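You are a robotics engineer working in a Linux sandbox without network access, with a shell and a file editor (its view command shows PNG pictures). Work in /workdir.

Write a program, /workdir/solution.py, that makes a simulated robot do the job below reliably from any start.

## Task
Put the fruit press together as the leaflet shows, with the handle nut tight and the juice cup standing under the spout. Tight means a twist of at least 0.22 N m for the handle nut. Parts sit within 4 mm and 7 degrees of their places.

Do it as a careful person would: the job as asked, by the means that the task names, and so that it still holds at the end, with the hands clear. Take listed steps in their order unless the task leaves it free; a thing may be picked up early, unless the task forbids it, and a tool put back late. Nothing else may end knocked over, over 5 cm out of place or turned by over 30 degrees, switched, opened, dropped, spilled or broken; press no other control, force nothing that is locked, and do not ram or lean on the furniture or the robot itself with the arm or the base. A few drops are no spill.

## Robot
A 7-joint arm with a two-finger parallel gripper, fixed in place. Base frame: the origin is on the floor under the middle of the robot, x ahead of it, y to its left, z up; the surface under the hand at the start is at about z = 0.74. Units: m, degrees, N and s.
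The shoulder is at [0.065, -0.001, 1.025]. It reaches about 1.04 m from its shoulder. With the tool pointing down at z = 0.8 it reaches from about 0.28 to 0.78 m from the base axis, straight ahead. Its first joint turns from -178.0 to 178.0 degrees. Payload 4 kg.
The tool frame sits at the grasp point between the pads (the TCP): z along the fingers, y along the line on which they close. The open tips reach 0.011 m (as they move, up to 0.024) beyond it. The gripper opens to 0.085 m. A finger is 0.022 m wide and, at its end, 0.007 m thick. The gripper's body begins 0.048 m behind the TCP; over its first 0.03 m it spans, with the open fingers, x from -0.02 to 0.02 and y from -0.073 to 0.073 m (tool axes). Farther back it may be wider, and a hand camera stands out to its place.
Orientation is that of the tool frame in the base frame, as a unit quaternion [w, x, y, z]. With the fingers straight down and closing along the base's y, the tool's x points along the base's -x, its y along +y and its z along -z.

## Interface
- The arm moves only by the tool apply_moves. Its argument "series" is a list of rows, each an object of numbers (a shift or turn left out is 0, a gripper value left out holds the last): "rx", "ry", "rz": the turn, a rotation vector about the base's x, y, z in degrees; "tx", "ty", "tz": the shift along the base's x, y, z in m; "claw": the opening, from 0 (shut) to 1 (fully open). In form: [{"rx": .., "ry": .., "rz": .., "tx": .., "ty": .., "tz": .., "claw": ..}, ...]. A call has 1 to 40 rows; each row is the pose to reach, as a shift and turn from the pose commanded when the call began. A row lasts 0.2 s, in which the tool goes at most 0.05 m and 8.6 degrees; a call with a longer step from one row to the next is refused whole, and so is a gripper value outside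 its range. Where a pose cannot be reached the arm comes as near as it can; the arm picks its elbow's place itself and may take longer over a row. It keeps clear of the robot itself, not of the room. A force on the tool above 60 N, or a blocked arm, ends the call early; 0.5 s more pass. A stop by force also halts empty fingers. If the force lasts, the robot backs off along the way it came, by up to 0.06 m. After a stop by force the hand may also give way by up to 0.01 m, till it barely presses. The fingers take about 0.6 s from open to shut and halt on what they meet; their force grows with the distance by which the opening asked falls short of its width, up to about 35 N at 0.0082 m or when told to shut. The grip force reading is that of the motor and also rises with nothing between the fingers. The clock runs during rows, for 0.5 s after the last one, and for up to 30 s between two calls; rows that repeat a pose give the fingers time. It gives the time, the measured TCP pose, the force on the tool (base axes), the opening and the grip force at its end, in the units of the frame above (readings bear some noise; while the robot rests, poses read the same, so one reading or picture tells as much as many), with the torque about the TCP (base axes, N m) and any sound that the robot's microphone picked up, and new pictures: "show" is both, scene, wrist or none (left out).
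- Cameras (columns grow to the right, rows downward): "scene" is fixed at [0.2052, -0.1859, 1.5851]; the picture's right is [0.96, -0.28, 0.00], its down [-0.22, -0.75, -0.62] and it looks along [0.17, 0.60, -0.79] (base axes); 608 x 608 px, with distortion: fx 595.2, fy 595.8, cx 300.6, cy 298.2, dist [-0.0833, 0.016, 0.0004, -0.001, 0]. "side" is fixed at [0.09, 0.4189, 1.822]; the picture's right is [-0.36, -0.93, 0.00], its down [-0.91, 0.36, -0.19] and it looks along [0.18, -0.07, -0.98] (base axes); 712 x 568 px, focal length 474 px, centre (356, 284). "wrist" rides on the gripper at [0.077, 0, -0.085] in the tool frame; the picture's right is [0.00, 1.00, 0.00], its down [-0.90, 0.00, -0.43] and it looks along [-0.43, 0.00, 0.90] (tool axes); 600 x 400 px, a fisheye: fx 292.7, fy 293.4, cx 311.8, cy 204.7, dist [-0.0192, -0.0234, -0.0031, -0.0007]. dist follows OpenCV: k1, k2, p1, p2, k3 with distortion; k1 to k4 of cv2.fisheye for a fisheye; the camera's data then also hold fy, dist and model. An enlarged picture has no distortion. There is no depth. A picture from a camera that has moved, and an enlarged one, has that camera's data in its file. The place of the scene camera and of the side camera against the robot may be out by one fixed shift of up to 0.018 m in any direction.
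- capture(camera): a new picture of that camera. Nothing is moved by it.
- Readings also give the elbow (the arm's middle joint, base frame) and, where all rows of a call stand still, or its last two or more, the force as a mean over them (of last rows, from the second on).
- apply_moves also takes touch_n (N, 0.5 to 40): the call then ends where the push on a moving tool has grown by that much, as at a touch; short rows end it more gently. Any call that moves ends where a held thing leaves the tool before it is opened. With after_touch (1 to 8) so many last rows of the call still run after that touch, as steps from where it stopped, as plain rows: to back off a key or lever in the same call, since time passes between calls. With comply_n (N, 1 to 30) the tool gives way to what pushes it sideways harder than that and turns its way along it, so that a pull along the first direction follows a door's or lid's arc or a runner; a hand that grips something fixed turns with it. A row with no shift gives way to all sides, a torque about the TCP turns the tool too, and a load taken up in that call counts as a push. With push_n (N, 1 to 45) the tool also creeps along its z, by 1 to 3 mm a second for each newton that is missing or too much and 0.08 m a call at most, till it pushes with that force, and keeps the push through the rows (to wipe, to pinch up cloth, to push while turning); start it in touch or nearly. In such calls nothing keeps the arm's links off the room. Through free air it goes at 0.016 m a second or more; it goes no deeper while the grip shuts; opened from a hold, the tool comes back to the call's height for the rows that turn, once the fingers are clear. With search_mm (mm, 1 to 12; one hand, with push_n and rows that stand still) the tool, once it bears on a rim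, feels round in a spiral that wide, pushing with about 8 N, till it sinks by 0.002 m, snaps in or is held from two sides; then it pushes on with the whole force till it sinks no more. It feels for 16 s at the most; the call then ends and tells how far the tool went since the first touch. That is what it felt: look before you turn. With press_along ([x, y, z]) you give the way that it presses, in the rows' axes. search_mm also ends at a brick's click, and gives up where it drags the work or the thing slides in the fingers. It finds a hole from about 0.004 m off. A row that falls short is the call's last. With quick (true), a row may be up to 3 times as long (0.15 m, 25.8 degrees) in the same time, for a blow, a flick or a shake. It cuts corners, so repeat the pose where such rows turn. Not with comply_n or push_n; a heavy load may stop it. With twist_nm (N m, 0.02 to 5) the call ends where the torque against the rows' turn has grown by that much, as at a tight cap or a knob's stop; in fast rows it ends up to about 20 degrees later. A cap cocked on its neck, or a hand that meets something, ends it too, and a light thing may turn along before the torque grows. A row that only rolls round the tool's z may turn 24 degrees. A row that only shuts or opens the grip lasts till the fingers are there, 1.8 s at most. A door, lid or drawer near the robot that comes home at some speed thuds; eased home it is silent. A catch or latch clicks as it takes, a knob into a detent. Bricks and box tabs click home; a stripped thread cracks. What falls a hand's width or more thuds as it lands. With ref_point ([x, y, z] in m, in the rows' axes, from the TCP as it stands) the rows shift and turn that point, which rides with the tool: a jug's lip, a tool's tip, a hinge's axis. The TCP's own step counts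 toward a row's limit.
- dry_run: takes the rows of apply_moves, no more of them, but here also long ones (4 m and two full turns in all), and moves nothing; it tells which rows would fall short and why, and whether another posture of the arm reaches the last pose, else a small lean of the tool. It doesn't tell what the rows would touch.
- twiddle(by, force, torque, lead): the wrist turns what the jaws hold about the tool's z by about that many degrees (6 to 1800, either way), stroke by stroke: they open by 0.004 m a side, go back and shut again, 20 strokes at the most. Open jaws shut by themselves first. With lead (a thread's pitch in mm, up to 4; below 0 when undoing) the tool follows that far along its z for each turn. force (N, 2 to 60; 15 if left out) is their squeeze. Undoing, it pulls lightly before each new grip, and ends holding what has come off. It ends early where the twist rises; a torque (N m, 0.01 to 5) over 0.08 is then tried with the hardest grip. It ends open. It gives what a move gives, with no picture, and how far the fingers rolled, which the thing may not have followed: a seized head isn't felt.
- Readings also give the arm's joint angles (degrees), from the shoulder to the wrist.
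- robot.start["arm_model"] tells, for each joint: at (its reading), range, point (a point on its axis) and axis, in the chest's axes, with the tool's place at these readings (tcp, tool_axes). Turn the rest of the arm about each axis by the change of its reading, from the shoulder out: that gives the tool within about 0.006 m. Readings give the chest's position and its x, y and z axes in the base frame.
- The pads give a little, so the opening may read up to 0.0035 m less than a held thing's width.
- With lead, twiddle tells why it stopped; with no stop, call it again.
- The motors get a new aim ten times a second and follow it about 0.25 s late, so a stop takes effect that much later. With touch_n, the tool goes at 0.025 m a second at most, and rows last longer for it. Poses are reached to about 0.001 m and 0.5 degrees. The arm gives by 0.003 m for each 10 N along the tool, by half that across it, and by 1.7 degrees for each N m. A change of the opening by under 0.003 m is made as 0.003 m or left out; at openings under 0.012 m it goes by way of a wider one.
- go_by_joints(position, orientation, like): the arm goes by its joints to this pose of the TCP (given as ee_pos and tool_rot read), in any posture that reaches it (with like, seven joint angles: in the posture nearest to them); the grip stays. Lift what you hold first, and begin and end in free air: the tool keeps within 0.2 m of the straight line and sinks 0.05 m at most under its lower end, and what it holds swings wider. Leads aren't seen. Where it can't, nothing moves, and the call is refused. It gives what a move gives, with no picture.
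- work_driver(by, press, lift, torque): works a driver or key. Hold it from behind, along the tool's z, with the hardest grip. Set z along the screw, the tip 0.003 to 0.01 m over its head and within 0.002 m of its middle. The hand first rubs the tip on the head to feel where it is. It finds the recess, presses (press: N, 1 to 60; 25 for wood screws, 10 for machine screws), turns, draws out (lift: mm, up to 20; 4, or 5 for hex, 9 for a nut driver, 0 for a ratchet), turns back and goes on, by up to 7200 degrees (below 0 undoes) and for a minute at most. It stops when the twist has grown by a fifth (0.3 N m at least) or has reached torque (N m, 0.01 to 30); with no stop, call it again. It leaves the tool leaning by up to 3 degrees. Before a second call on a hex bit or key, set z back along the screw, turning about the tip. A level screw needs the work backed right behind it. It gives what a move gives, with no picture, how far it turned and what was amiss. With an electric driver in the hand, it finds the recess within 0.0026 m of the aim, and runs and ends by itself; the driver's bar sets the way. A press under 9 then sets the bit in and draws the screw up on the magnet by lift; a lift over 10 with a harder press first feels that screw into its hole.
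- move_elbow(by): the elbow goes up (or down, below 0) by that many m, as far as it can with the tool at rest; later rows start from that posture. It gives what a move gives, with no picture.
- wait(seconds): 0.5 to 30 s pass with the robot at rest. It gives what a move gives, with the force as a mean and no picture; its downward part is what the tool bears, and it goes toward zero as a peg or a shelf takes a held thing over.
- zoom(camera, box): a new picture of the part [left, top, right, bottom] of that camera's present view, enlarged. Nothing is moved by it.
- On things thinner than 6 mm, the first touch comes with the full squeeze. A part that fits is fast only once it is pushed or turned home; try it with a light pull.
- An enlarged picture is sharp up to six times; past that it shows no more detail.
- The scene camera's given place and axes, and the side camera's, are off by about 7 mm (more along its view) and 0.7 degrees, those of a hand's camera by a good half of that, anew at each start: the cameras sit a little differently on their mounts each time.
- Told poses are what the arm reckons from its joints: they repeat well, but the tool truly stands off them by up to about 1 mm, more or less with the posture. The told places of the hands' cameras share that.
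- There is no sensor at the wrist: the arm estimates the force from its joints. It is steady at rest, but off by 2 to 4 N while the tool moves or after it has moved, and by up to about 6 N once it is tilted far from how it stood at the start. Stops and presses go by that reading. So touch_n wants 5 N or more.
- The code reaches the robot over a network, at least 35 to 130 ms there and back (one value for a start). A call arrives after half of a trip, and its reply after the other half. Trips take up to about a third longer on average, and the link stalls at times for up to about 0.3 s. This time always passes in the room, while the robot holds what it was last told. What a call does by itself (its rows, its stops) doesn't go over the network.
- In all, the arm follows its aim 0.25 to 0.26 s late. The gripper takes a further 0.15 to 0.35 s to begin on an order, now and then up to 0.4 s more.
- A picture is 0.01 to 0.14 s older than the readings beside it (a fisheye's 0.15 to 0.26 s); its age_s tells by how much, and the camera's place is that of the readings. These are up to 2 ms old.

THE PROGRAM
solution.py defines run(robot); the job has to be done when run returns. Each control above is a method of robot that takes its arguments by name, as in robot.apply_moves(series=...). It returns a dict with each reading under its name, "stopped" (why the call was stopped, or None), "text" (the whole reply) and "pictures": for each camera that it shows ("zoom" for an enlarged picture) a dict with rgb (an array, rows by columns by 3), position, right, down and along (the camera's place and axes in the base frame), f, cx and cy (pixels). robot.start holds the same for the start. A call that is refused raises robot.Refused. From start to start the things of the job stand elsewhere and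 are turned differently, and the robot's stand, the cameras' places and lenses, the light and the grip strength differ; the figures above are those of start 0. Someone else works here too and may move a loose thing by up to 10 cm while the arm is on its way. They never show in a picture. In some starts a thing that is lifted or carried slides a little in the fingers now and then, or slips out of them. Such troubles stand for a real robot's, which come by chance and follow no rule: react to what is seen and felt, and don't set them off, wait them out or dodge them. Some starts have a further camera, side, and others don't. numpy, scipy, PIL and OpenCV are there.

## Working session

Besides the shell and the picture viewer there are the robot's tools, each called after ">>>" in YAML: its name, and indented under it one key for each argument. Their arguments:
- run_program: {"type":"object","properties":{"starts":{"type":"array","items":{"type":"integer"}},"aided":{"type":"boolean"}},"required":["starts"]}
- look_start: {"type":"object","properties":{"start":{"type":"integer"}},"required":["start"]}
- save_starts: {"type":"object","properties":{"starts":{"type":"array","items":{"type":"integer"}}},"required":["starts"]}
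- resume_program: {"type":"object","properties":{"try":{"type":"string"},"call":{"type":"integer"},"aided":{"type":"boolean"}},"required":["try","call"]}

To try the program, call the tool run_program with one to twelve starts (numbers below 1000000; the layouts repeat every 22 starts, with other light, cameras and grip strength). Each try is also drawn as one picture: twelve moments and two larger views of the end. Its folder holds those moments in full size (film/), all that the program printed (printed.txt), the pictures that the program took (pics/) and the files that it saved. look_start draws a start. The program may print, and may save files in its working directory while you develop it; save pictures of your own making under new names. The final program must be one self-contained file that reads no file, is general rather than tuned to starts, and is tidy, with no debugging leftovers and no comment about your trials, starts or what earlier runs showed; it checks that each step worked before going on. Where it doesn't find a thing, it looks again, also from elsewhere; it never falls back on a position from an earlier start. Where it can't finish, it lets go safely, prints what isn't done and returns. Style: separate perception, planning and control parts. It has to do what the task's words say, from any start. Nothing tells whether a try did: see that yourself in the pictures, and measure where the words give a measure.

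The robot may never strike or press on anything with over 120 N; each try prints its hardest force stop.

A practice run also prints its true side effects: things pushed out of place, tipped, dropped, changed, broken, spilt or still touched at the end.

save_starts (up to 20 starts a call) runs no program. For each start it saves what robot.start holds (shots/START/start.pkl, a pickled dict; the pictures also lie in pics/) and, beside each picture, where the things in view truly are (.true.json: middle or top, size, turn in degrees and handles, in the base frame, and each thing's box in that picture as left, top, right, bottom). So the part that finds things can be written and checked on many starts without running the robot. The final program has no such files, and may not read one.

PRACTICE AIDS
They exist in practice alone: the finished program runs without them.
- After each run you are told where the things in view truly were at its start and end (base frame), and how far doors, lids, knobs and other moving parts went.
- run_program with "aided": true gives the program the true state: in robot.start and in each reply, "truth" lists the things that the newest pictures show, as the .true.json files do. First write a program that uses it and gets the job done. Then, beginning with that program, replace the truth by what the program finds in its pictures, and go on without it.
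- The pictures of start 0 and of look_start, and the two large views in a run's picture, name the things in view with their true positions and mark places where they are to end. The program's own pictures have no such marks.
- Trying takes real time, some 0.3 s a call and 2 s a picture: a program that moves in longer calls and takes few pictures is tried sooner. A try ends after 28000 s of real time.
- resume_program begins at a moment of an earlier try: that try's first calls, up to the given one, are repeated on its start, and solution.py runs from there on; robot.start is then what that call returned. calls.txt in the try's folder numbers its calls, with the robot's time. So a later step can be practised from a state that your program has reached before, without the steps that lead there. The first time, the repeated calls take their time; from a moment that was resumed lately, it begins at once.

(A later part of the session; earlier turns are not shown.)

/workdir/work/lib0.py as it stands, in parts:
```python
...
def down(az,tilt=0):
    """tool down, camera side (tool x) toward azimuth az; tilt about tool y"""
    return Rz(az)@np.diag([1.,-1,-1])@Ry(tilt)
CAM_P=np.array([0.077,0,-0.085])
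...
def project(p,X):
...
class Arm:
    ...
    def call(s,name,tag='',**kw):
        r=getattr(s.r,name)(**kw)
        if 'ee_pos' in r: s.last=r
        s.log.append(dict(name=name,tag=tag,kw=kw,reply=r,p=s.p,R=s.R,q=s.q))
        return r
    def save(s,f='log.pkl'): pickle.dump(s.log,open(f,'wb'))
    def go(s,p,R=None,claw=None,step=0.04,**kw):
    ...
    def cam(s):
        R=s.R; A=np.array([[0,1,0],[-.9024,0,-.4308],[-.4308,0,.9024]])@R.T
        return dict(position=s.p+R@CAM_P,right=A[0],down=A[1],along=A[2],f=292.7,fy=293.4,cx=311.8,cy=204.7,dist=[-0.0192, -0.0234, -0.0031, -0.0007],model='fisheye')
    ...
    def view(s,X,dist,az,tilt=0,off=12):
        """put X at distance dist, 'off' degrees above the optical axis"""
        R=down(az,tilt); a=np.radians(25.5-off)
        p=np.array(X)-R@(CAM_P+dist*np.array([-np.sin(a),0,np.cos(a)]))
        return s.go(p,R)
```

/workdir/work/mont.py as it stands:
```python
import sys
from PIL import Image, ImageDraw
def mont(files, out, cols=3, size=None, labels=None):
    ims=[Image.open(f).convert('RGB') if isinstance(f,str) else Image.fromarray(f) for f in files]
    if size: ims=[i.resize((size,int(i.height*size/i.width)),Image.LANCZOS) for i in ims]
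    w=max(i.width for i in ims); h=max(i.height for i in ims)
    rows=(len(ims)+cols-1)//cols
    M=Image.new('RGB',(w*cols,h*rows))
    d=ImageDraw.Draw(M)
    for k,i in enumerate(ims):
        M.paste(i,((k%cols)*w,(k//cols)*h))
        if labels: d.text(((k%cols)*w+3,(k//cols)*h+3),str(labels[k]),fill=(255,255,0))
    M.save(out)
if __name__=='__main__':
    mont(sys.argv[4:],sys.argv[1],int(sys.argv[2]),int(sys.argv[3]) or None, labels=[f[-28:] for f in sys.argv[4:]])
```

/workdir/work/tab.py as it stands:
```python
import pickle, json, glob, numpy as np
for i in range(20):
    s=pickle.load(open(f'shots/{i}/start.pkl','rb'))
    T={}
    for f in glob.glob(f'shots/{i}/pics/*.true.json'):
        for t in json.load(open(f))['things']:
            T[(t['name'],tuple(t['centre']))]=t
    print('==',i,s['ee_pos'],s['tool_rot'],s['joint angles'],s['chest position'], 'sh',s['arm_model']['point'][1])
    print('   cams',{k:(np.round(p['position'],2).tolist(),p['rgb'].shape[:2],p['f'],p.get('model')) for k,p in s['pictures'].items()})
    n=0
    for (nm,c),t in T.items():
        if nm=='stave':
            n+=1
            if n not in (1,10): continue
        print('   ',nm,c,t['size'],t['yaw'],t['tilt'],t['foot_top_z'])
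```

```bash
cd /workdir; python3 work/mont.py work/m3.png 4 480 $(for i in 1 2 4 7 8 9 11 12 14 15 16 19; do echo shots/$i/pics/000_side.png; done); python3 work/tab.py | grep -A1 '^==' | tail -15 | cut -c1-220
```

```text
--
== 15 [0.3072, 0.342, 1.0836] [0.0, 0.001, 1.0, 0.0] [54.8, 15.1, 1.1, 81.8, -0.3, 83.1, 126.2] [-0.0001, 0.0001, 1.0248] sh [0.0644, -0.0031, 0.0]
   cams {'scene': ([-0.43, 0.65, 1.45], (608, 608), 544.3, 'radial'), 'wrist': ([0.23, 0.34, 1.17], (400, 600), 292.7, 'fisheye'), 'side': ([0.38, 0.17, 1.82], (568, 712), 536.8, None)}
--
== 16 [0.1996, 0.3189, 1.1027] [0.0, 0.0, 1.0, 0.0] [66.1, 4.8, 0.0, 91.0, 0.0, 84.2, 113.8] [0.0001, -0.0, 1.0248] sh [0.0649, -0.0022, 0.0]
   cams {'scene': ([-0.52, 0.46, 1.45], (608, 608), 625.8, 'radial'), 'wrist': ([0.12, 0.32, 1.19], (400, 600), 292.7, 'fisheye'), 'side': ([0.13, 0.02, 2.16], (568, 712), 780.3, None)}
--
== 17 [0.4849, 0.2455, 1.0118] [0.0, 0.0, 1.0, 0.0] [14.2, 28.8, -25.8, 77.8, 12.5, 76.2, 139.8] [-0.0, 0.0001, 1.0248] sh [0.0613, -0.0052, 0.0]
   cams {'scene': ([-0.35, 0.43, 1.46], (608, 608), 482.0, 'radial'), 'wrist': ([0.41, 0.25, 1.1], (400, 600), 292.7, 'fisheye'), 'side': ([0.33, -0.07, 2.1], (568, 712), 754.8, None)}
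--
== 18 [0.3426, 0.3066, 1.0969] [0.0, -0.001, 1.0, 0.0] [45.4, 14.3, -2.4, 80.4, 0.6, 85.2, 132.3] [0.0, 0.0002, 1.0246] sh [0.0638, -0.0038, 0.0]
   cams {'scene': ([-0.55, 0.72, 1.88], (608, 608), 697.2, 'radial'), 'wrist': ([0.27, 0.31, 1.18], (400, 600), 292.7, 'fisheye'), 'side': ([-0.02, 0.37, 1.79], (568, 712), 607.9, None)}
--
== 19 [0.0034, 0.3765, 1.0636] [0.0, 0.0, 1.0, 0.0] [98.1, 10.0, -0.3, 92.2, 0.1, 77.8, 81.6] [0.0, 0.0001, 1.0248] sh [0.0653, 0.0008, 0.0]
   cams {'scene': ([-0.61, 0.64, 1.41], (608, 608), 565.9, 'radial'), 'wrist': ([-0.07, 0.38, 1.15], (400, 600), 292.7, 'fisheye'), 'side': ([-0.07, 0.31, 1.81], (568, 712), 617.9, None)}
```

View /workdir/work/m3.png

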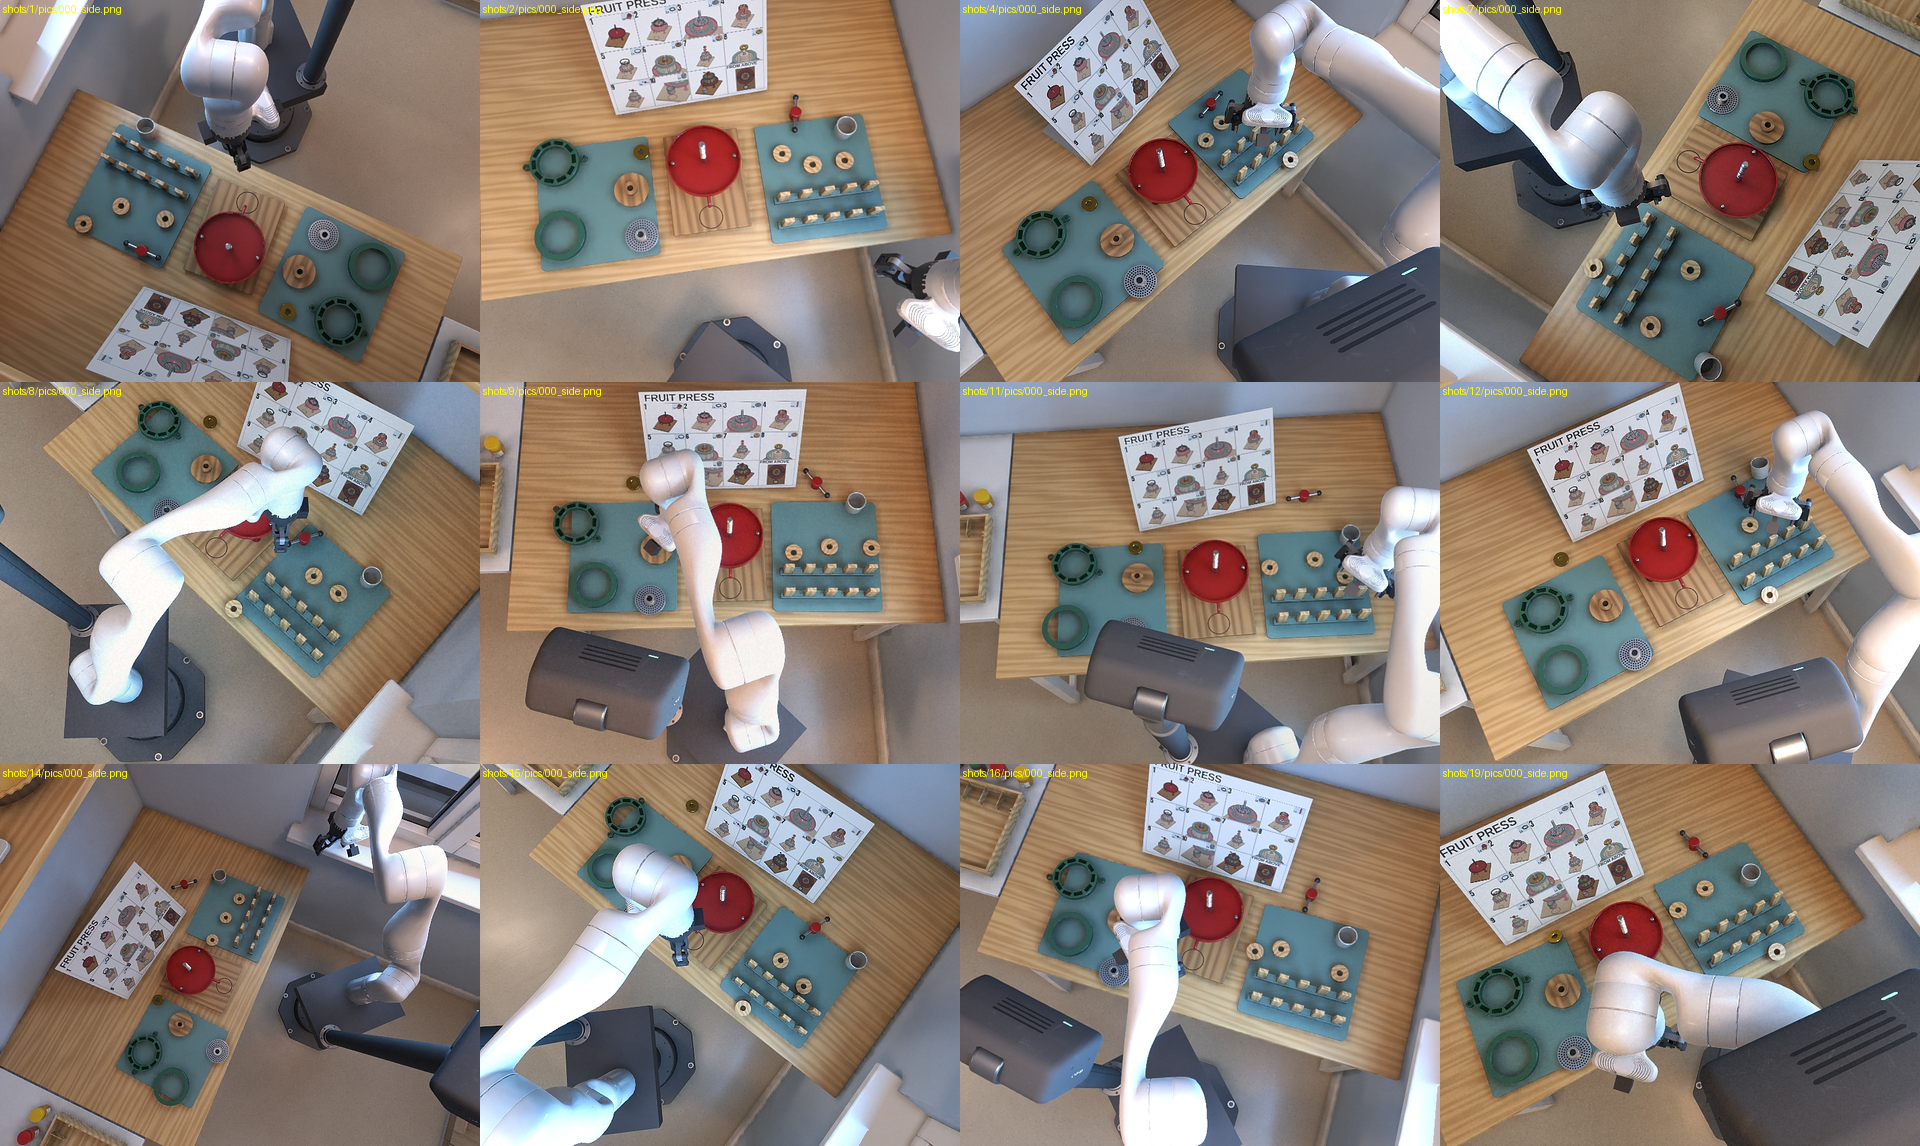

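```bash
cd /workdir; cat >> work/lib0.py <<'EOF'

class Kin:
    def __init__(s,start):
        m=start['arm_model']; C=np.array(start['chest axes']).T; o=np.array(start['chest position'])
        s.at=np.array(m['at']); s.lim=np.array(m['range'])
        s.pt=np.array(m['point'])@C.T+o; s.ax=np.array(m['axis'])@C.T; s.ax/=np.linalg.norm(s.ax,axis=1)[:,None]
        s.tcp=C@m['tcp']+o; s.R0=C@np.array(m['tool_axes']).T
    def fk(s,q,jac=False):
        R=np.eye(3); t=np.zeros(3); P=[];A=[]
        for a,p,d in zip(s.ax,s.pt,np.radians(q-s.at)):
            P.append(R@p+t); A.append(R@a)
            Q=cv2.Rodrigues(a*d)[0]
            t=t+R@(p-Q@p); R=R@Q
        p=R@s.tcp+t
        if not jac: return p,R@s.R0
        P=np.array(P);A=np.array(A)
        return p,R@s.R0,np.vstack([np.cross(A,p-P).T,A.T])
    def ik(s,p,R,q0,it=60):
        q=np.array(q0,float)
        for _ in range(it):
            pp,RR,J=s.fk(q,True)
            e=np.r_[p-pp,0.3*cv2.Rodrigues(R@RR.T)[0].ravel()]; J[3:]*=0.3
            if np.linalg.norm(e)<1e-4: break
            dq=np.degrees(J.T@np.linalg.solve(J@J.T+1e-4*np.eye(6),e))
            q=q+dq*min(1,15/np.abs(dq).max())
            q[:6]=np.clip(q[:6],s.lim[:6,0],s.lim[:6,1])
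        q[6]=(q[6]+180)%360-180
        return q,np.linalg.norm(e)
    def natural(s,p,R):
        az=np.degrees(np.arctan2(p[1],p[0]-.06))
        yaw=np.degrees(np.arctan2(R[1,0],R[0,0]))
        return s.ik(np.array(p),R,[az,25,0,80,0,75,(yaw-az+180)%360-180])
def wxyz(R):
    q=Rot.from_matrix(R).as_quat(); return [float(q[3]),float(q[0]),float(q[1]),float(q[2])]
def home(a,p,R):
    k=Kin(a.r.start); q,e=k.natural(p,R); print('home',q.round(1),e)
    r=a.call('go_by_joints',position=[float(x) for x in p],orientation=wxyz(R),like=[float(x) for x in q]); print(r['text'])
def zoom_at(s,X,half,tag=''):
    c=s.cam(); u=project(c,X)[0]
    h=min(max(half/np.linalg.norm(X-c['position'])*292.7,33),199)
    u=np.clip(u,[1.5*h,h],[600-1.5*h,400-h])
    box=[u[0]-1.5*h,u[1]-h,u[0]+1.5*h,u[1]+h]
    return s.call('zoom',tag=tag,camera='wrist',box=[int(round(b)) for b in box])
Arm.zoom_at=zoom_at
EOF
cat > solution.py <<'EOF'
import sys, os, time
sys.path.insert(0,'/workdir/work')
from lib0 import *
def run(robot):
    a=Arm(robot)
    T={}
    for t in robot.start['truth']: T.setdefault(t['name'],[]).append(np.array(t['centre']))
    try:
        B=np.array([0.437,0.44,0.83])
        home(a,[0.42,0.3,1.1],down(135))
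        for az in (135,45,-45):
            r=a.view(B,0.32,az); print(az,a.p,a.q)
            a.call('capture',camera='wrist')
            r=a.zoom_at(B,0.11,'base'); print(r['text'],{k:v for k,v in r['pictures']['zoom'].items() if k!='rgb'},r['pictures']['zoom']['rgb'].shape)
        a.go(a.p+[0,0,0.03])
        for nm,h in (('socket ring',.09),('top hoop',.07),('drain disc',.05),('pressing plate',.05)):
            X=T[nm][0]
            for az,tilt in ((70,25),(160,0)):
                r=a.view(X,0.3,az,tilt); print(nm,az,a.p,a.q)
                a.zoom_at(X,h,nm)
    finally:
        a.save()
EOF
python3 -c "
import sys; sys.path.insert(0,'work')
from lib0 import *
print(down(0,20))"
```

```text
[[ 0.93969262  0.          0.34202014]
 [ 0.         -1.          0.        ]
 [ 0.34202014  0.         -0.93969262]]
```

>>> run_program:
  starts: [2]
  aided: true

```text
start 2: the program ran to its end; ended at 42 s after 27 calls; force stops 0; side effects: none; picture: runs/004_start2/film.png
truly, at the start (base frame, m): press base middle [0.437, 0.44, 0.839], turned -45.0 degrees; socket ring middle [0.236, 0.786, 0.756], turned -44.0 degrees; top hoop middle [0.101, 0.645, 0.756], turned 36.0 degrees; stave middle [0.466, 0.208, 0.785], turned -45.0 degrees; stave middle [0.505, 0.169, 0.785], turned -45.0 degrees; stave middle [0.543, 0.13, 0.785], turned -45.0 degrees; stave middle [0.582, 0.091, 0.785], turned -45.0 degrees; stave middle [0.62, 0.051, 0.785], turned -45.0 degrees; stave middle [0.512, 0.254, 0.785], turned -45.0 degrees; stave middle [0.551, 0.215, 0.785], turned -45.0 degrees; stave middle [0.589, 0.175, 0.785], turned -45.0 degrees; stave middle [0.628, 0.136, 0.785], turned -45.0 degrees; stave middle [0.667, 0.097, 0.785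], turned -45.0 degrees; drain disc middle [0.225, 0.482, 0.76], turned 46.0 degrees; pressing plate middle [0.3, 0.578, 0.762], turned 135.0 degrees; spacer block middle [0.612, 0.323, 0.756], turned 151.0 degrees
truly, at the end (base frame, m): press base middle [0.437, 0.44, 0.839], turned -45.0 degrees; socket ring middle [0.236, 0.786, 0.756], turned -44.0 degrees; top hoop middle [0.101, 0.645, 0.756], turned 36.0 degrees; stave middle [0.466, 0.208, 0.785], turned -45.0 degrees; stave middle [0.505, 0.169, 0.785], turned -45.0 degrees; stave middle [0.543, 0.13, 0.785], turned -45.0 degrees; stave middle [0.582, 0.091, 0.785], turned -45.0 degrees; stave middle [0.62, 0.051, 0.785], turned -45.0 degrees; stave middle [0.512, 0.254, 0.785], turned -45.0 degrees; stave middle [0.551, 0.215, 0.785], turned -45.0 degrees; stave middle [0.589, 0.175, 0.785], turned -45.0 degrees; stave middle [0.628, 0.136, 0.785], turned -45.0 degrees; stave middle [0.667, 0.097, 0.785], turned -45.0 degrees; drain disc middle [0.225, 0.482, 0.76], turned 46.0 degrees; pressing plate middle [0.3, 0.578, 0.762], turned 135.0 degrees; spacer block middle [0.612, 0.323, 0.756], turned 151.0 degrees
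home [39.7 21.5  0.1 69.7 -0.1 88.8 95.4] 5.804820729435128e-07
time_s: 4.3
ee_pos: [0.4203, 0.3002, 1.0998]
tool_rot: [-0.002, 0.383, 0.924, 0.001]
contact_force: [-1.5, 1.1, -0.2]
moment: [-0.16, -0.29, -0.01]
finger_gap: 0.0851
gripper_force: 0.1
joint angles: [39.2, 21.5, -0.4, 69.8, -0.1, 88.7, 95.4]
elbow: [0.1832, 0.093, 1.416]
chest position: [0.0001, 0.0002, 1.0247]
chest axes: [[1.0, 0.0, 0.0], [0.0, 1.0, -0.0001], [0.0, 0.0001, 1.0]]
135 [0.4379 0.4387 1.0562] [48.4 39.5 -2.  47.7  1.3 93.2 85.2]
1.54 times; it has an f, cx and cy of its own {'position': array([0.3836, 0.4929, 1.1407]), 'right': array([ 0.7058,  0.7084, -0.0038]), 'down': array([ 0.6403, -0.6355,  0.4316]), 'along': array([ 0.3034, -0.3071, -0.9021]), 'f': 452.1, 'cx': 296.7, 'cy': 426.6, 'age_s': 0.245} (600, 600, 3)
45 [0.4357 0.4375 1.0564] [ 56.2  38.9  16.7  49.3 -10.2  93.1   1.4]
1.54 times; it has an f, cx and cy of its own {'position': array([0.4901, 0.492 , 1.1408]), 'right': array([ 0.7086, -0.7056,  0.0045]), 'down': array([-0.6377, -0.6377,  0.432 ]), 'along': array([-0.302 , -0.309 , -0.9019]), 'f': 451.2, 'cx': 304.4, 'cy': 428.7, 'age_s': 0.238} (600, 600, 3)
-45 [0.4356 0.4421 1.0561] [ 63.2  41.   34.8  49.  -22.1  95.1 -82.4]
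1.54 times; it has an f, cx and cy of its own {'position': array([0.4905, 0.3873, 1.1408]), 'right': array([-7.037e-01, -7.105e-01, -7.000e-04]), 'down': array([-0.6417,  0.6352,  0.43  ]), 'along': array([-0.305 ,  0.3031, -0.9028]), 'f': 451.2, 'cx': 299.3, 'cy': 427.3, 'age_s': 0.246} (600, 600, 3)
socket ring 70 [0.2044 0.6981 0.9404] [84.7 43.4  9.  67.4 -2.7 44.9 -8.1]
socket ring 160 [0.222  0.7385 0.9507] [74.  70.6 -4.7  3.4 -3.8 95.4 37.2]
top hoop 70 [0.0684 0.5562 0.9407] [ 96.1  25.3   1.8 100.5  18.1  32.7 -38.2]
top hoop 160 [0.1074 0.643  0.9626] [ 77.6  54.7 -28.1  39.   22.8  90.2  65.1]
drain disc 70 [0.1934 0.3943 0.9447] [ 60.5   8.3 -12.5 125.5   7.7  21.4  -8.8]
drain disc 160 [0.232  0.4798 0.967 ] [ 51.1  34.7 -33.1  79.1  19.4  71.6  74.4]
pressing plate 70 [0.268  0.4902 0.946 ] [ 58.7  21.6  -9.4 106.2   4.4  27.3  -0.2]
pressing plate 160 [0.3064 0.5745 0.9685] [ 56.6  50.9 -29.7  46.5  22.9  87.   82.4]
```

```bash
cd /workdir; ls runs/004_start2/pics | grep png | tr '\n' ' '; python3 work/mont.py work/m.png 3 0 $(ls runs/004_start2/pics/*_zoom.png | head -9);
```

```text
000_scene.png 000_side.png 000_wrist.png 004_wrist.png 005_zoom.png 007_wrist.png 008_zoom.png 011_wrist.png 012_zoom.png 016_zoom.png 018_zoom.png 021_zoom.png 023_zoom.png 026_zoom.png 028_zoom.png 031_zoom.png 033_zoom.png 
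```

View /workdir/work/m.png

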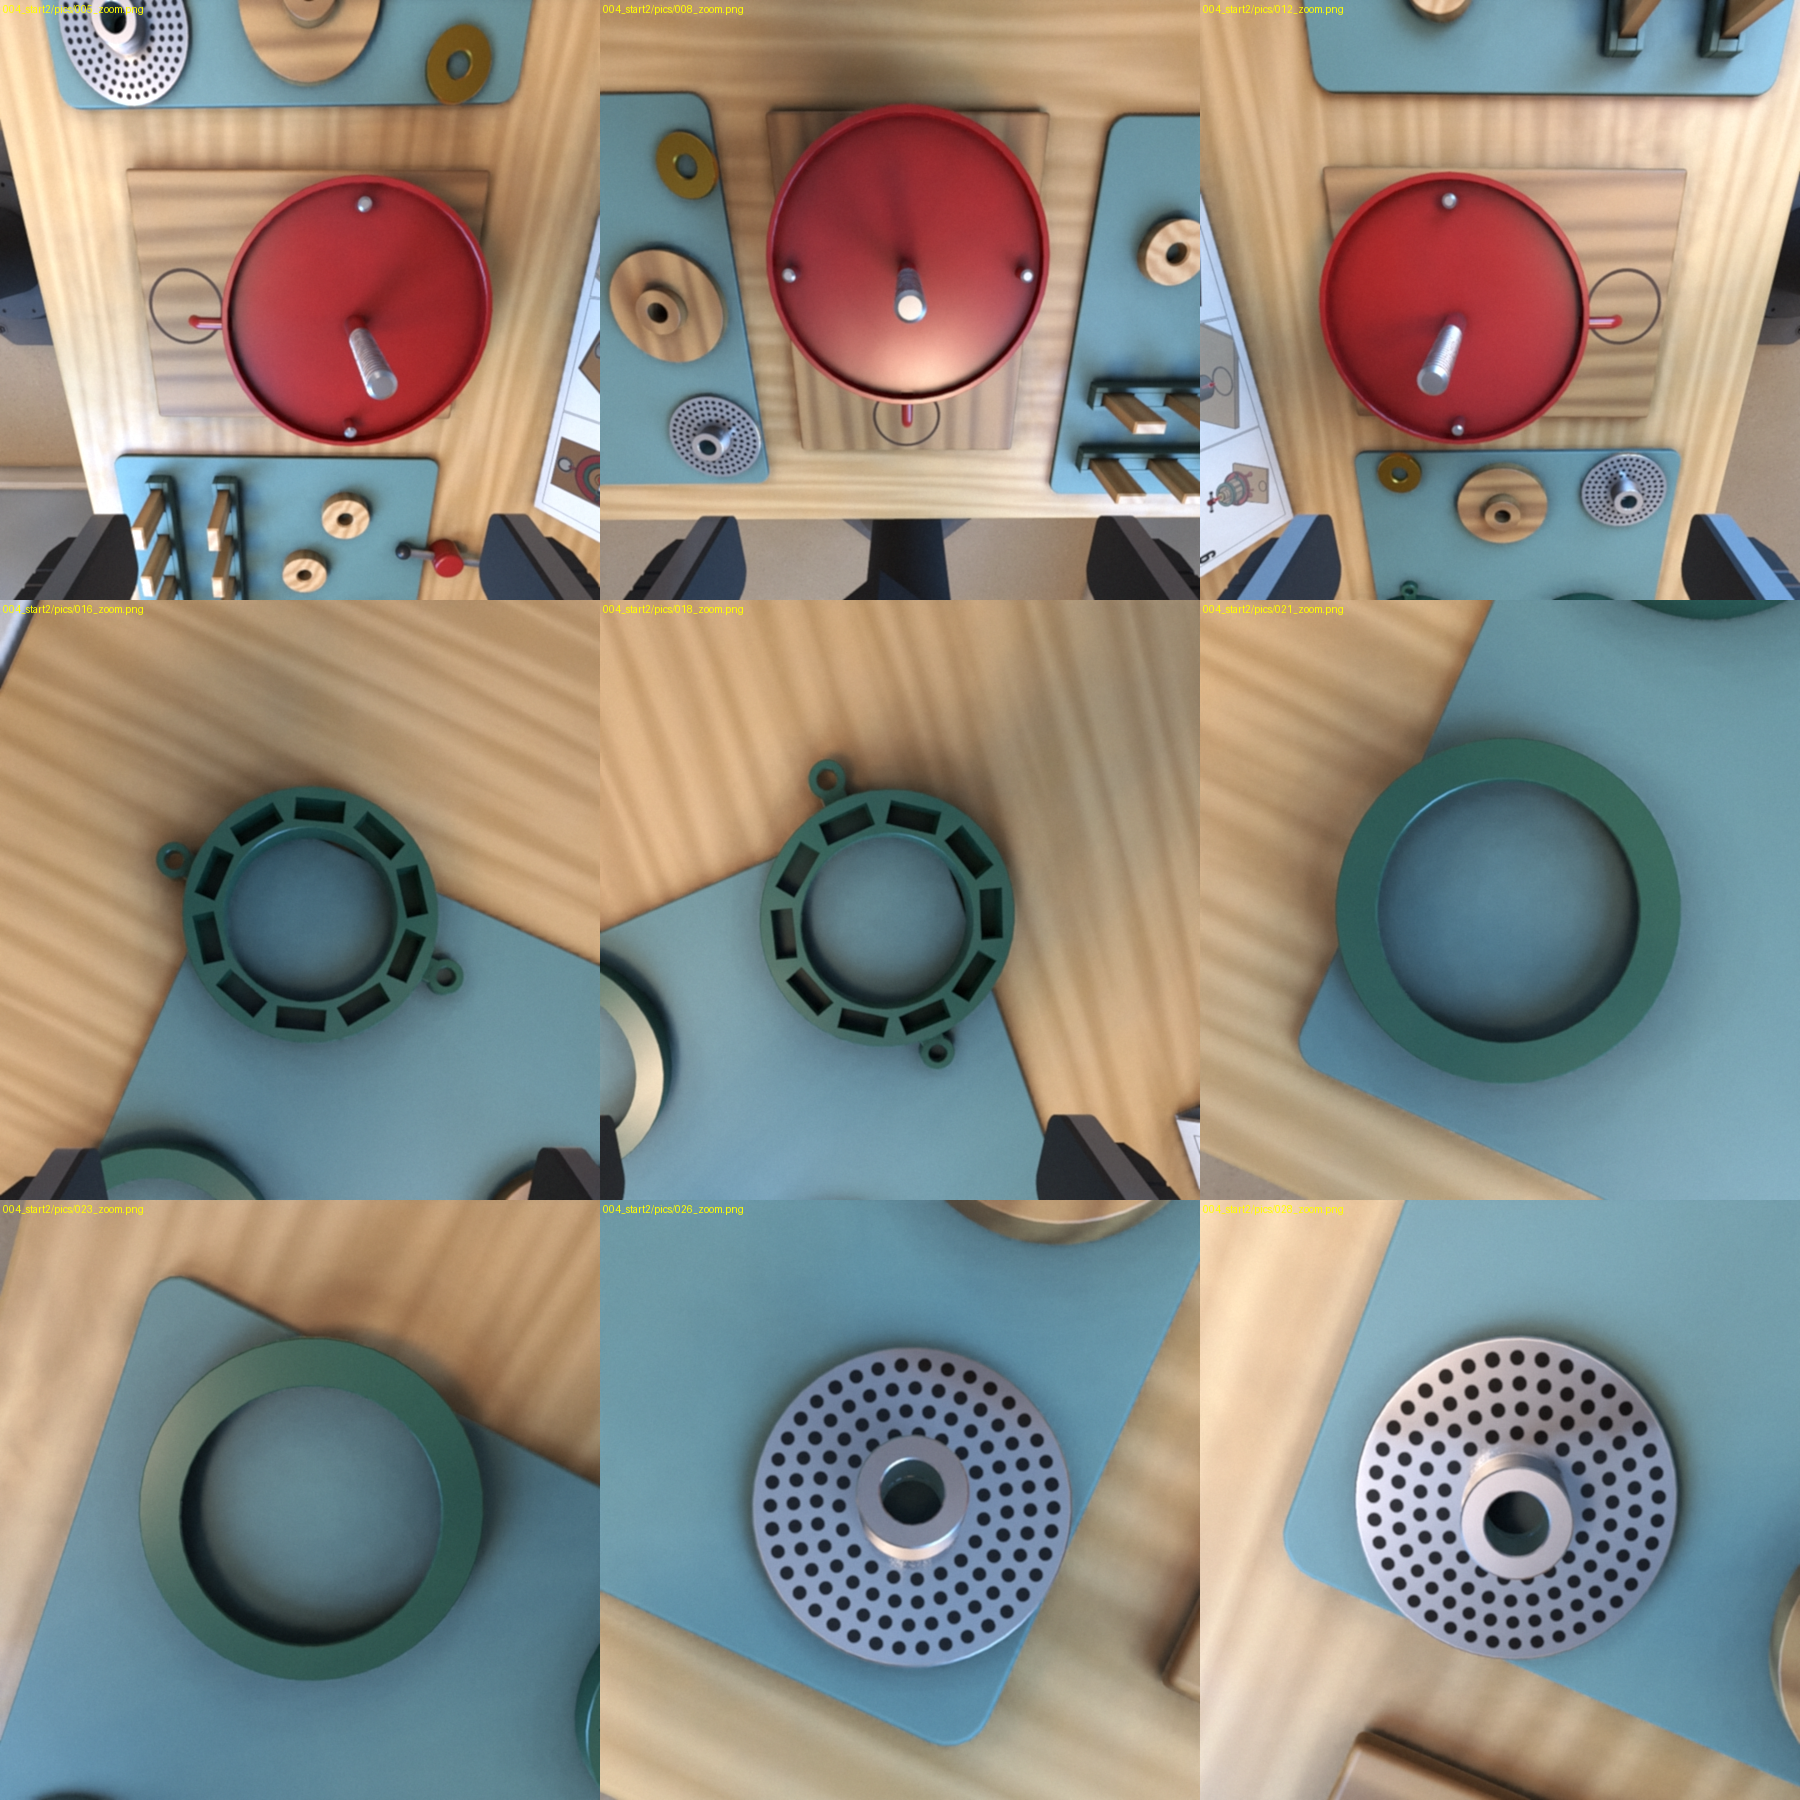

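```bash
cd /workdir; cat >> work/lib0.py <<'EOF'
def jview(a,X,dist,az,tilt=0,off=8):
    R=down(az,tilt); an=np.radians(25.5-off)
    p=np.array(X)-R@(CAM_P+dist*np.array([-np.sin(an),0,np.cos(an)]))
    k=Kin(a.r.start); q,e=k.natural(p,R)
    if e>1e-3 or abs(q[6])>174: print('skip',X,az,tilt,e,q); return False
    try:
        a.call('go_by_joints',position=[float(x) for x in p],orientation=wxyz(R),like=[float(x) for x in q])
    except a.r.Refused as ex:
        print('refused',X,az,tilt,ex); return False
    a.call('wait',seconds=0.5)
    return True
def zoom_at(s,X,half,tag=''):
    c=s.cam(); u=project(c,X)[0]
    h=min(max(half/np.linalg.norm(X-c['position'])*292.7,50),199)
    u=np.clip(u,[h,h],[600-h,400-h])
    box=[u[0]-h,u[1]-h,u[0]+h,u[1]+h]
    return s.call('zoom',tag=tag,camera='wrist',box=[int(round(b)) for b in box])
Arm.zoom_at=zoom_at
EOF
cat > solution.py <<'EOF'
import sys, os, time
sys.path.insert(0,'/workdir/work')
from lib0 import *
def run(robot):
    a=Arm(robot)
    t0=time.time()
    try:
        B=np.array([0.437,0.44,0.82]); u=np.array([.7071,.7071,0]); v=np.array([-.7071,.7071,0])
        S=B+u*0.034
        home(a,[0.42,0.3,1.1],down(135))
        a.call('zoom',tag='fingers',camera='wrist',box=[150,100,450,400])
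        for az,tilt,d in ((135,0,.33),(45,25,.36),(-45,0,.33),(-110,0,.33),(200,0,.33),(135,-25,.35),(-45,-25,.35),(45,85,.35),(90,75,.35),(0,75,.35)):
            if jview(a,S+[0,0,.01],d,az,tilt):
                a.zoom_at(S+[0,0,.01],0.12,'base')
                a.zoom_at(S+[0,0,.09],0.04,'spindle')
                a.zoom_at(S-u*.11+[0,0,-.03],0.05,'spout')
                a.zoom_at(S+v*.075,0.05,'pin')
        home(a,[0.42,0.3,1.1],down(90))
        P=dict(stave=([0.505, 0.169, 0.79],.05),spacer=([0.612, 0.323, 0.756],.03),nut=([0.68,0.42,0.765],.06),cup=([0.745,0.26,0.77],.05))
        for nm,(X,h) in P.items():
            X=np.array(X)
            for az,tilt,d in ((20,25,.28),(135,0,.28),(-90,0,.28),(25,70,.32)):
                if jview(a,X,d,az,tilt): a.zoom_at(X,h,nm)
        home(a,[0.42,0.3,1.1],down(90))
        P=dict(washer=([0.385,0.665,0.75],.03),plate=([0.3, 0.578, 0.762],.05),disc=([0.225, 0.482, 0.76],.05),hoop=([0.101, 0.645, 0.756],.07),ring=([0.236, 0.786, 0.756],.09))
        for nm,(X,h) in P.items():
            X=np.array(X)
            for az,tilt,d in ((75,25,.28),(200,-10,.28),(85,65,.32)):
                if jview(a,X,d,az,tilt): a.zoom_at(X,h,nm)
    finally:
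        a.save(); print(time.time()-t0)
EOF
```

```text
(no output)
```

>>> run_program:
  starts: [2]

```text
start 2: the program ran to its end; ended at 248 s after 110 calls; force stops 0; side effects: none; picture: runs/005_start2/film.png
truly, at the start (base frame, m): press base middle [0.437, 0.44, 0.839], turned -45.0 degrees; socket ring middle [0.236, 0.786, 0.756], turned -44.0 degrees; top hoop middle [0.101, 0.645, 0.756], turned 36.0 degrees; stave middle [0.466, 0.208, 0.785], turned -45.0 degrees; stave middle [0.505, 0.169, 0.785], turned -45.0 degrees; stave middle [0.543, 0.13, 0.785], turned -45.0 degrees; stave middle [0.582, 0.091, 0.785], turned -45.0 degrees; stave middle [0.62, 0.051, 0.785], turned -45.0 degrees; stave middle [0.512, 0.254, 0.785], turned -45.0 degrees; stave middle [0.551, 0.215, 0.785], turned -45.0 degrees; stave middle [0.589, 0.175, 0.785], turned -45.0 degrees; stave middle [0.628, 0.136, 0.785], turned -45.0 degrees; stave middle [0.667, 0.097, 0.785], turned -45.0 degrees; drain disc middle [0.225, 0.482, 0.76], turned 46.0 degrees; pressing plate middle [0.3, 0.578, 0.762], turned 135.0 degrees; spacer block middle [0.612, 0.323, 0.756], turned 151.0 degrees
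truly, at the end (base frame, m): press base middle [0.424, 0.388, 0.839], turned -45.0 degrees; socket ring middle [0.236, 0.786, 0.756], turned -44.0 degrees; top hoop middle [0.101, 0.645, 0.756], turned 36.0 degrees; stave middle [0.443, 0.206, 0.785], turned -44.0 degrees; stave middle [0.482, 0.168, 0.785], turned -44.0 degrees; stave middle [0.521, 0.129, 0.785], turned -44.0 degrees; stave middle [0.561, 0.091, 0.785], turned -44.0 degrees; stave middle [0.6, 0.052, 0.785], turned -44.0 degrees; stave middle [0.478, 0.255, 0.787], turned -48.0 degrees; stave middle [0.523, 0.223, 0.787], turned -44.0 degrees; stave middle [0.567, 0.176, 0.785], turned -44.0 degrees; stave middle [0.606, 0.137, 0.785], turned -44.0 degrees; stave middle [0.646, 0.099, 0.785], turned -44.0 degrees; drain disc middle [0.225, 0.482, 0.76], turned 46.0 degrees; pressing plate middle [0.3, 0.578, 0.762], turned 135.0 degrees; spacer block middle [0.587, 0.324, 0.756], turned 152.0 degrees
       -71.50997131
 -117.          -97.50454028]
refused [0.4610414 0.4640414 0.83     ] 0 75 it found no way there; nothing moved
home [39.7 21.5  0.1 69.7 -0.1 88.8 50.4] 5.800164972889509e-07
time_s: 77.1
ee_pos: [0.4198, 0.2999, 1.0998]
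tool_rot: [-0.001, 0.708, 0.706, 0.0]
contact_force: [0.1, 0.0, 0.0]
moment: [-0.01, -0.06, -0.34]
finger_gap: 0.0851
gripper_force: 0.2
joint angles: [38.6, 21.5, -1.5, 69.8, 0.4, 88.7, 49.9]
elbow: [0.1841, 0.092, 1.416]
chest position: [0.0001, 0.0001, 1.0247]
chest axes: [[1.0, 0.0, 0.0], [0.0, 1.0, 0.0], [0.0, 0.0, 1.0]]
skip [0.505 0.169 0.79 ] 25 70 0.3696757554028134 [ 68.49651665 -68.52592274 175.         145.          82.54359228
 -41.45387747  79.27673976]
skip [0.612 0.323 0.756] 25 70 0.12391047866428251 [  59.99659143   71.12616237   17.70005204  145.          -21.18729824
 -110.33383233  -34.84737388]
skip [0.68  0.42  0.765] 135 0 0.2566687724915171 [ 31.09672847  85.35812336  16.18746693   2.         -19.5909241
 117.          91.59864843]
skip [0.68  0.42  0.765] -90 0 0.24860664579231734 [  30.19791984   84.83264911   16.22151615    2.          -19.54396896
  117.         -132.03608093]
skip [0.745 0.26  0.77 ] 135 0 0.20362091304839258 [ 18.37210596  81.58714761  16.42616463   2.         -19.27685821
 117.         107.31217046]
skip [0.745 0.26  0.77 ] -90 0 0.2047663556392147 [  17.32151894   81.66352306   16.41894842    2.          -19.28370121
  117.         -116.70209692]
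home [39.7 21.5  0.1 69.7 -0.1 88.8 50.4] 5.800164972889509e-07
time_s: 169.3
ee_pos: [0.4196, 0.3001, 1.1]
tool_rot: [0.0, 0.708, 0.706, 0.0]
contact_force: [-0.4, 0.9, -0.9]
moment: [-0.05, -0.04, -0.22]
finger_gap: 0.0851
gripper_force: 0.1
joint angles: [39.5, 21.5, -0.3, 69.7, 0.2, 88.8, 50.0]
elbow: [0.1821, 0.094, 1.4161]
chest position: [0.0001, 0.0001, 1.0247]
chest axes: [[1.0, 0.0, 0.0], [0.0, 1.0, 0.0], [0.0, 0.0, 1.0]]
skip [0.3   0.578 0.762] 85 65 0.016907858468240194 [-16.47013131  86.51420122 -75.4031828  145.         -14.15045531
 -45.34470564  99.6072583 ]
skip [0.225 0.482 0.76 ] 85 65 0.20226187013839617 [   2.89253027   56.56562823   -2.96362394  145.         -116.09499827
   77.04528639 -134.35044657]
skip [0.101 0.645 0.756] 85 65 0.12348970420657916 [ 90.47003831  53.8965685    1.20095173 145.          -3.91815738
 -97.65288299  -3.41524993]
skip [0.236 0.786 0.756] 200 -10 0.3075973145047671 [ 78.15114949  87.09140669  22.08314801   2.         -16.08135447
 117.         110.8742006 ]
232.4875979423523
```

View /workdir/runs/005_start2/film.png

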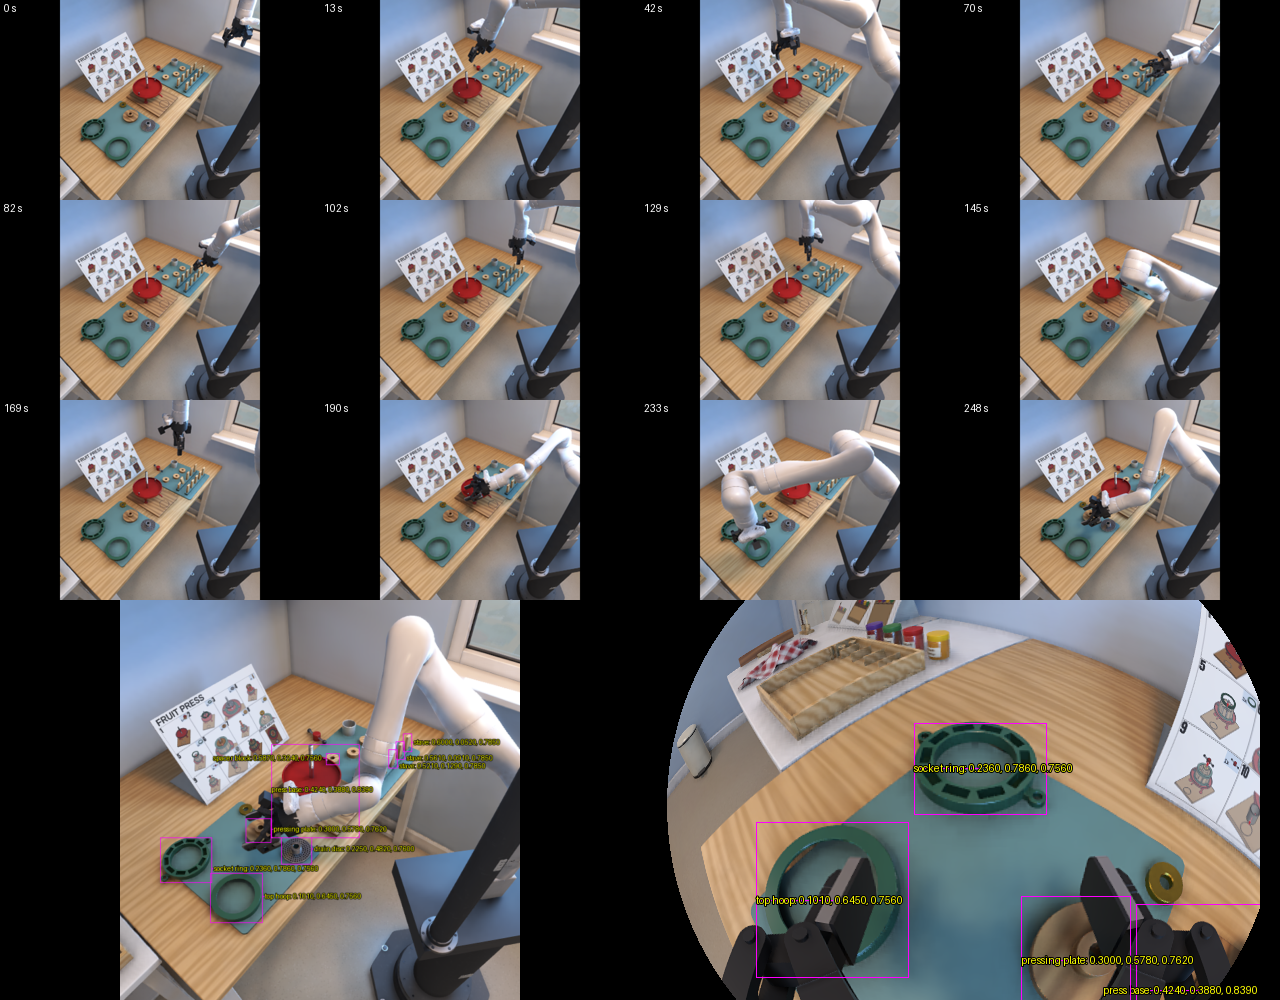

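```bash
cd /workdir; cat > work/ls_log.py <<'EOF'
import sys,pickle,numpy as np
L=pickle.load(open(sys.argv[1]+'/log.pkl','rb'))
for i,e in enumerate(L):
    if e['name']=='go_by_joints': print(i,e['p'].round(3),e['q'].round(0),e['reply']['time_s'],e['reply']['stopped'],e['reply']['contact_force'],[x['tag'] for x in L[i+2:i+3]])
EOF
python3 work/ls_log.py runs/005_start2 | head -14
```

```text
0 [0.42 0.3  1.1 ] [40. 22. -0. 70.  0. 88. 95.] 4.3 None [-0.1, -0.9, 1.5] ['']
2 [0.446 0.48  1.059] [ 51.  47.  -2.  32.   1. 101.  84.] 6.7 None [0.0, 0.3, 0.4] ['base']
8 [0.404 0.407 1.077] [53. 13.  3. 91.  2. 51. -7.] 13.3 None [-1.6, 1.5, -1.3] ['base']
14 [0.477 0.448 1.06 ] [ 47.  46.   1.  35.  -1.  99. -92.] 19.5 None [-2.2, 1.7, -0.6] ['base']
20 [0.453 0.443 1.06 ] [  49.   42.    3.   43.   -2.   95. -157.] 24.9 None [0.3, -0.5, 0.0] ['base']
26 [0.44  0.456 1.06 ] [ 50.  42.   1.  42.  -1.  96. 150.] 42.4 None [0.2, 1.9, 0.4] ['base']
32 [0.554 0.371 1.044] [ 25.  54.  -2.  28. -23. 106. -76.] 55.8 None [-0.7, 0.2, -1.3] ['base']
38 [0.461 0.231 0.922] [-26.  52. -24. 114. -68.  62. 158.] 69.6 None [1.1, 0.9, -1.8] ['base']
44 [0.42 0.3  1.1 ] [39. 22. -2. 70.  0. 89. 50.] 77.1 None [0.1, 0.0, 0.0] ['']
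45 [0.439 0.145 0.958] [ 25.   5.   5. 126.  -0.  24.  -1.] 81.0 None [1.3, 1.2, -1.4] ['stave']
48 [0.5   0.174 0.972] [ 21.  26.  -1.  87.   0.  67. 113.] 88.7 None [-0.9, 0.2, 1.0] ['stave']
51 [0.505 0.162 0.972] [  21.   26.    1.   87.   -0.   67. -110.] 101.7 None [-1.3, 2.3, -0.8] ['stave']
54 [0.546 0.299 0.924] [ 38.  28.   4. 100.   8.  28. -21.] 108.1 None [-1.3, 1.5, -1.7] ['spacer']
57 [0.606 0.329 0.938] [ 31.  51.   1.  47.  -1.  82. 105.] 116.2 None [-0.3, 2.1, 0.4] ['spacer']
```

```bash
cd /workdir; cat > work/show.py <<'EOF'
import sys,pickle,numpy as np
sys.path.insert(0,'/workdir/work')
from mont import mont
L=pickle.load(open(sys.argv[1]+'/log.pkl','rb'))
sel=sys.argv[4:]
I=[i for i,e in enumerate(L) if e['reply'].get('pictures') and (e['tag'] in sel or str(i) in sel)]
mont([list(L[i]['reply']['pictures'].values())[0]['rgb'] for i in I],'/workdir/work/m.png',int(sys.argv[2]),int(sys.argv[3]) or None,[f"{i} {L[i]['tag']}" for i in I])
print(I)
EOF
python3 work/show.py runs/005_start2 4 480 40 41 42 43 stave spacer nut cup
```

```text
[40, 41, 42, 43, 47, 50, 53, 56, 59, 62, 65, 68, 71, 74]
```

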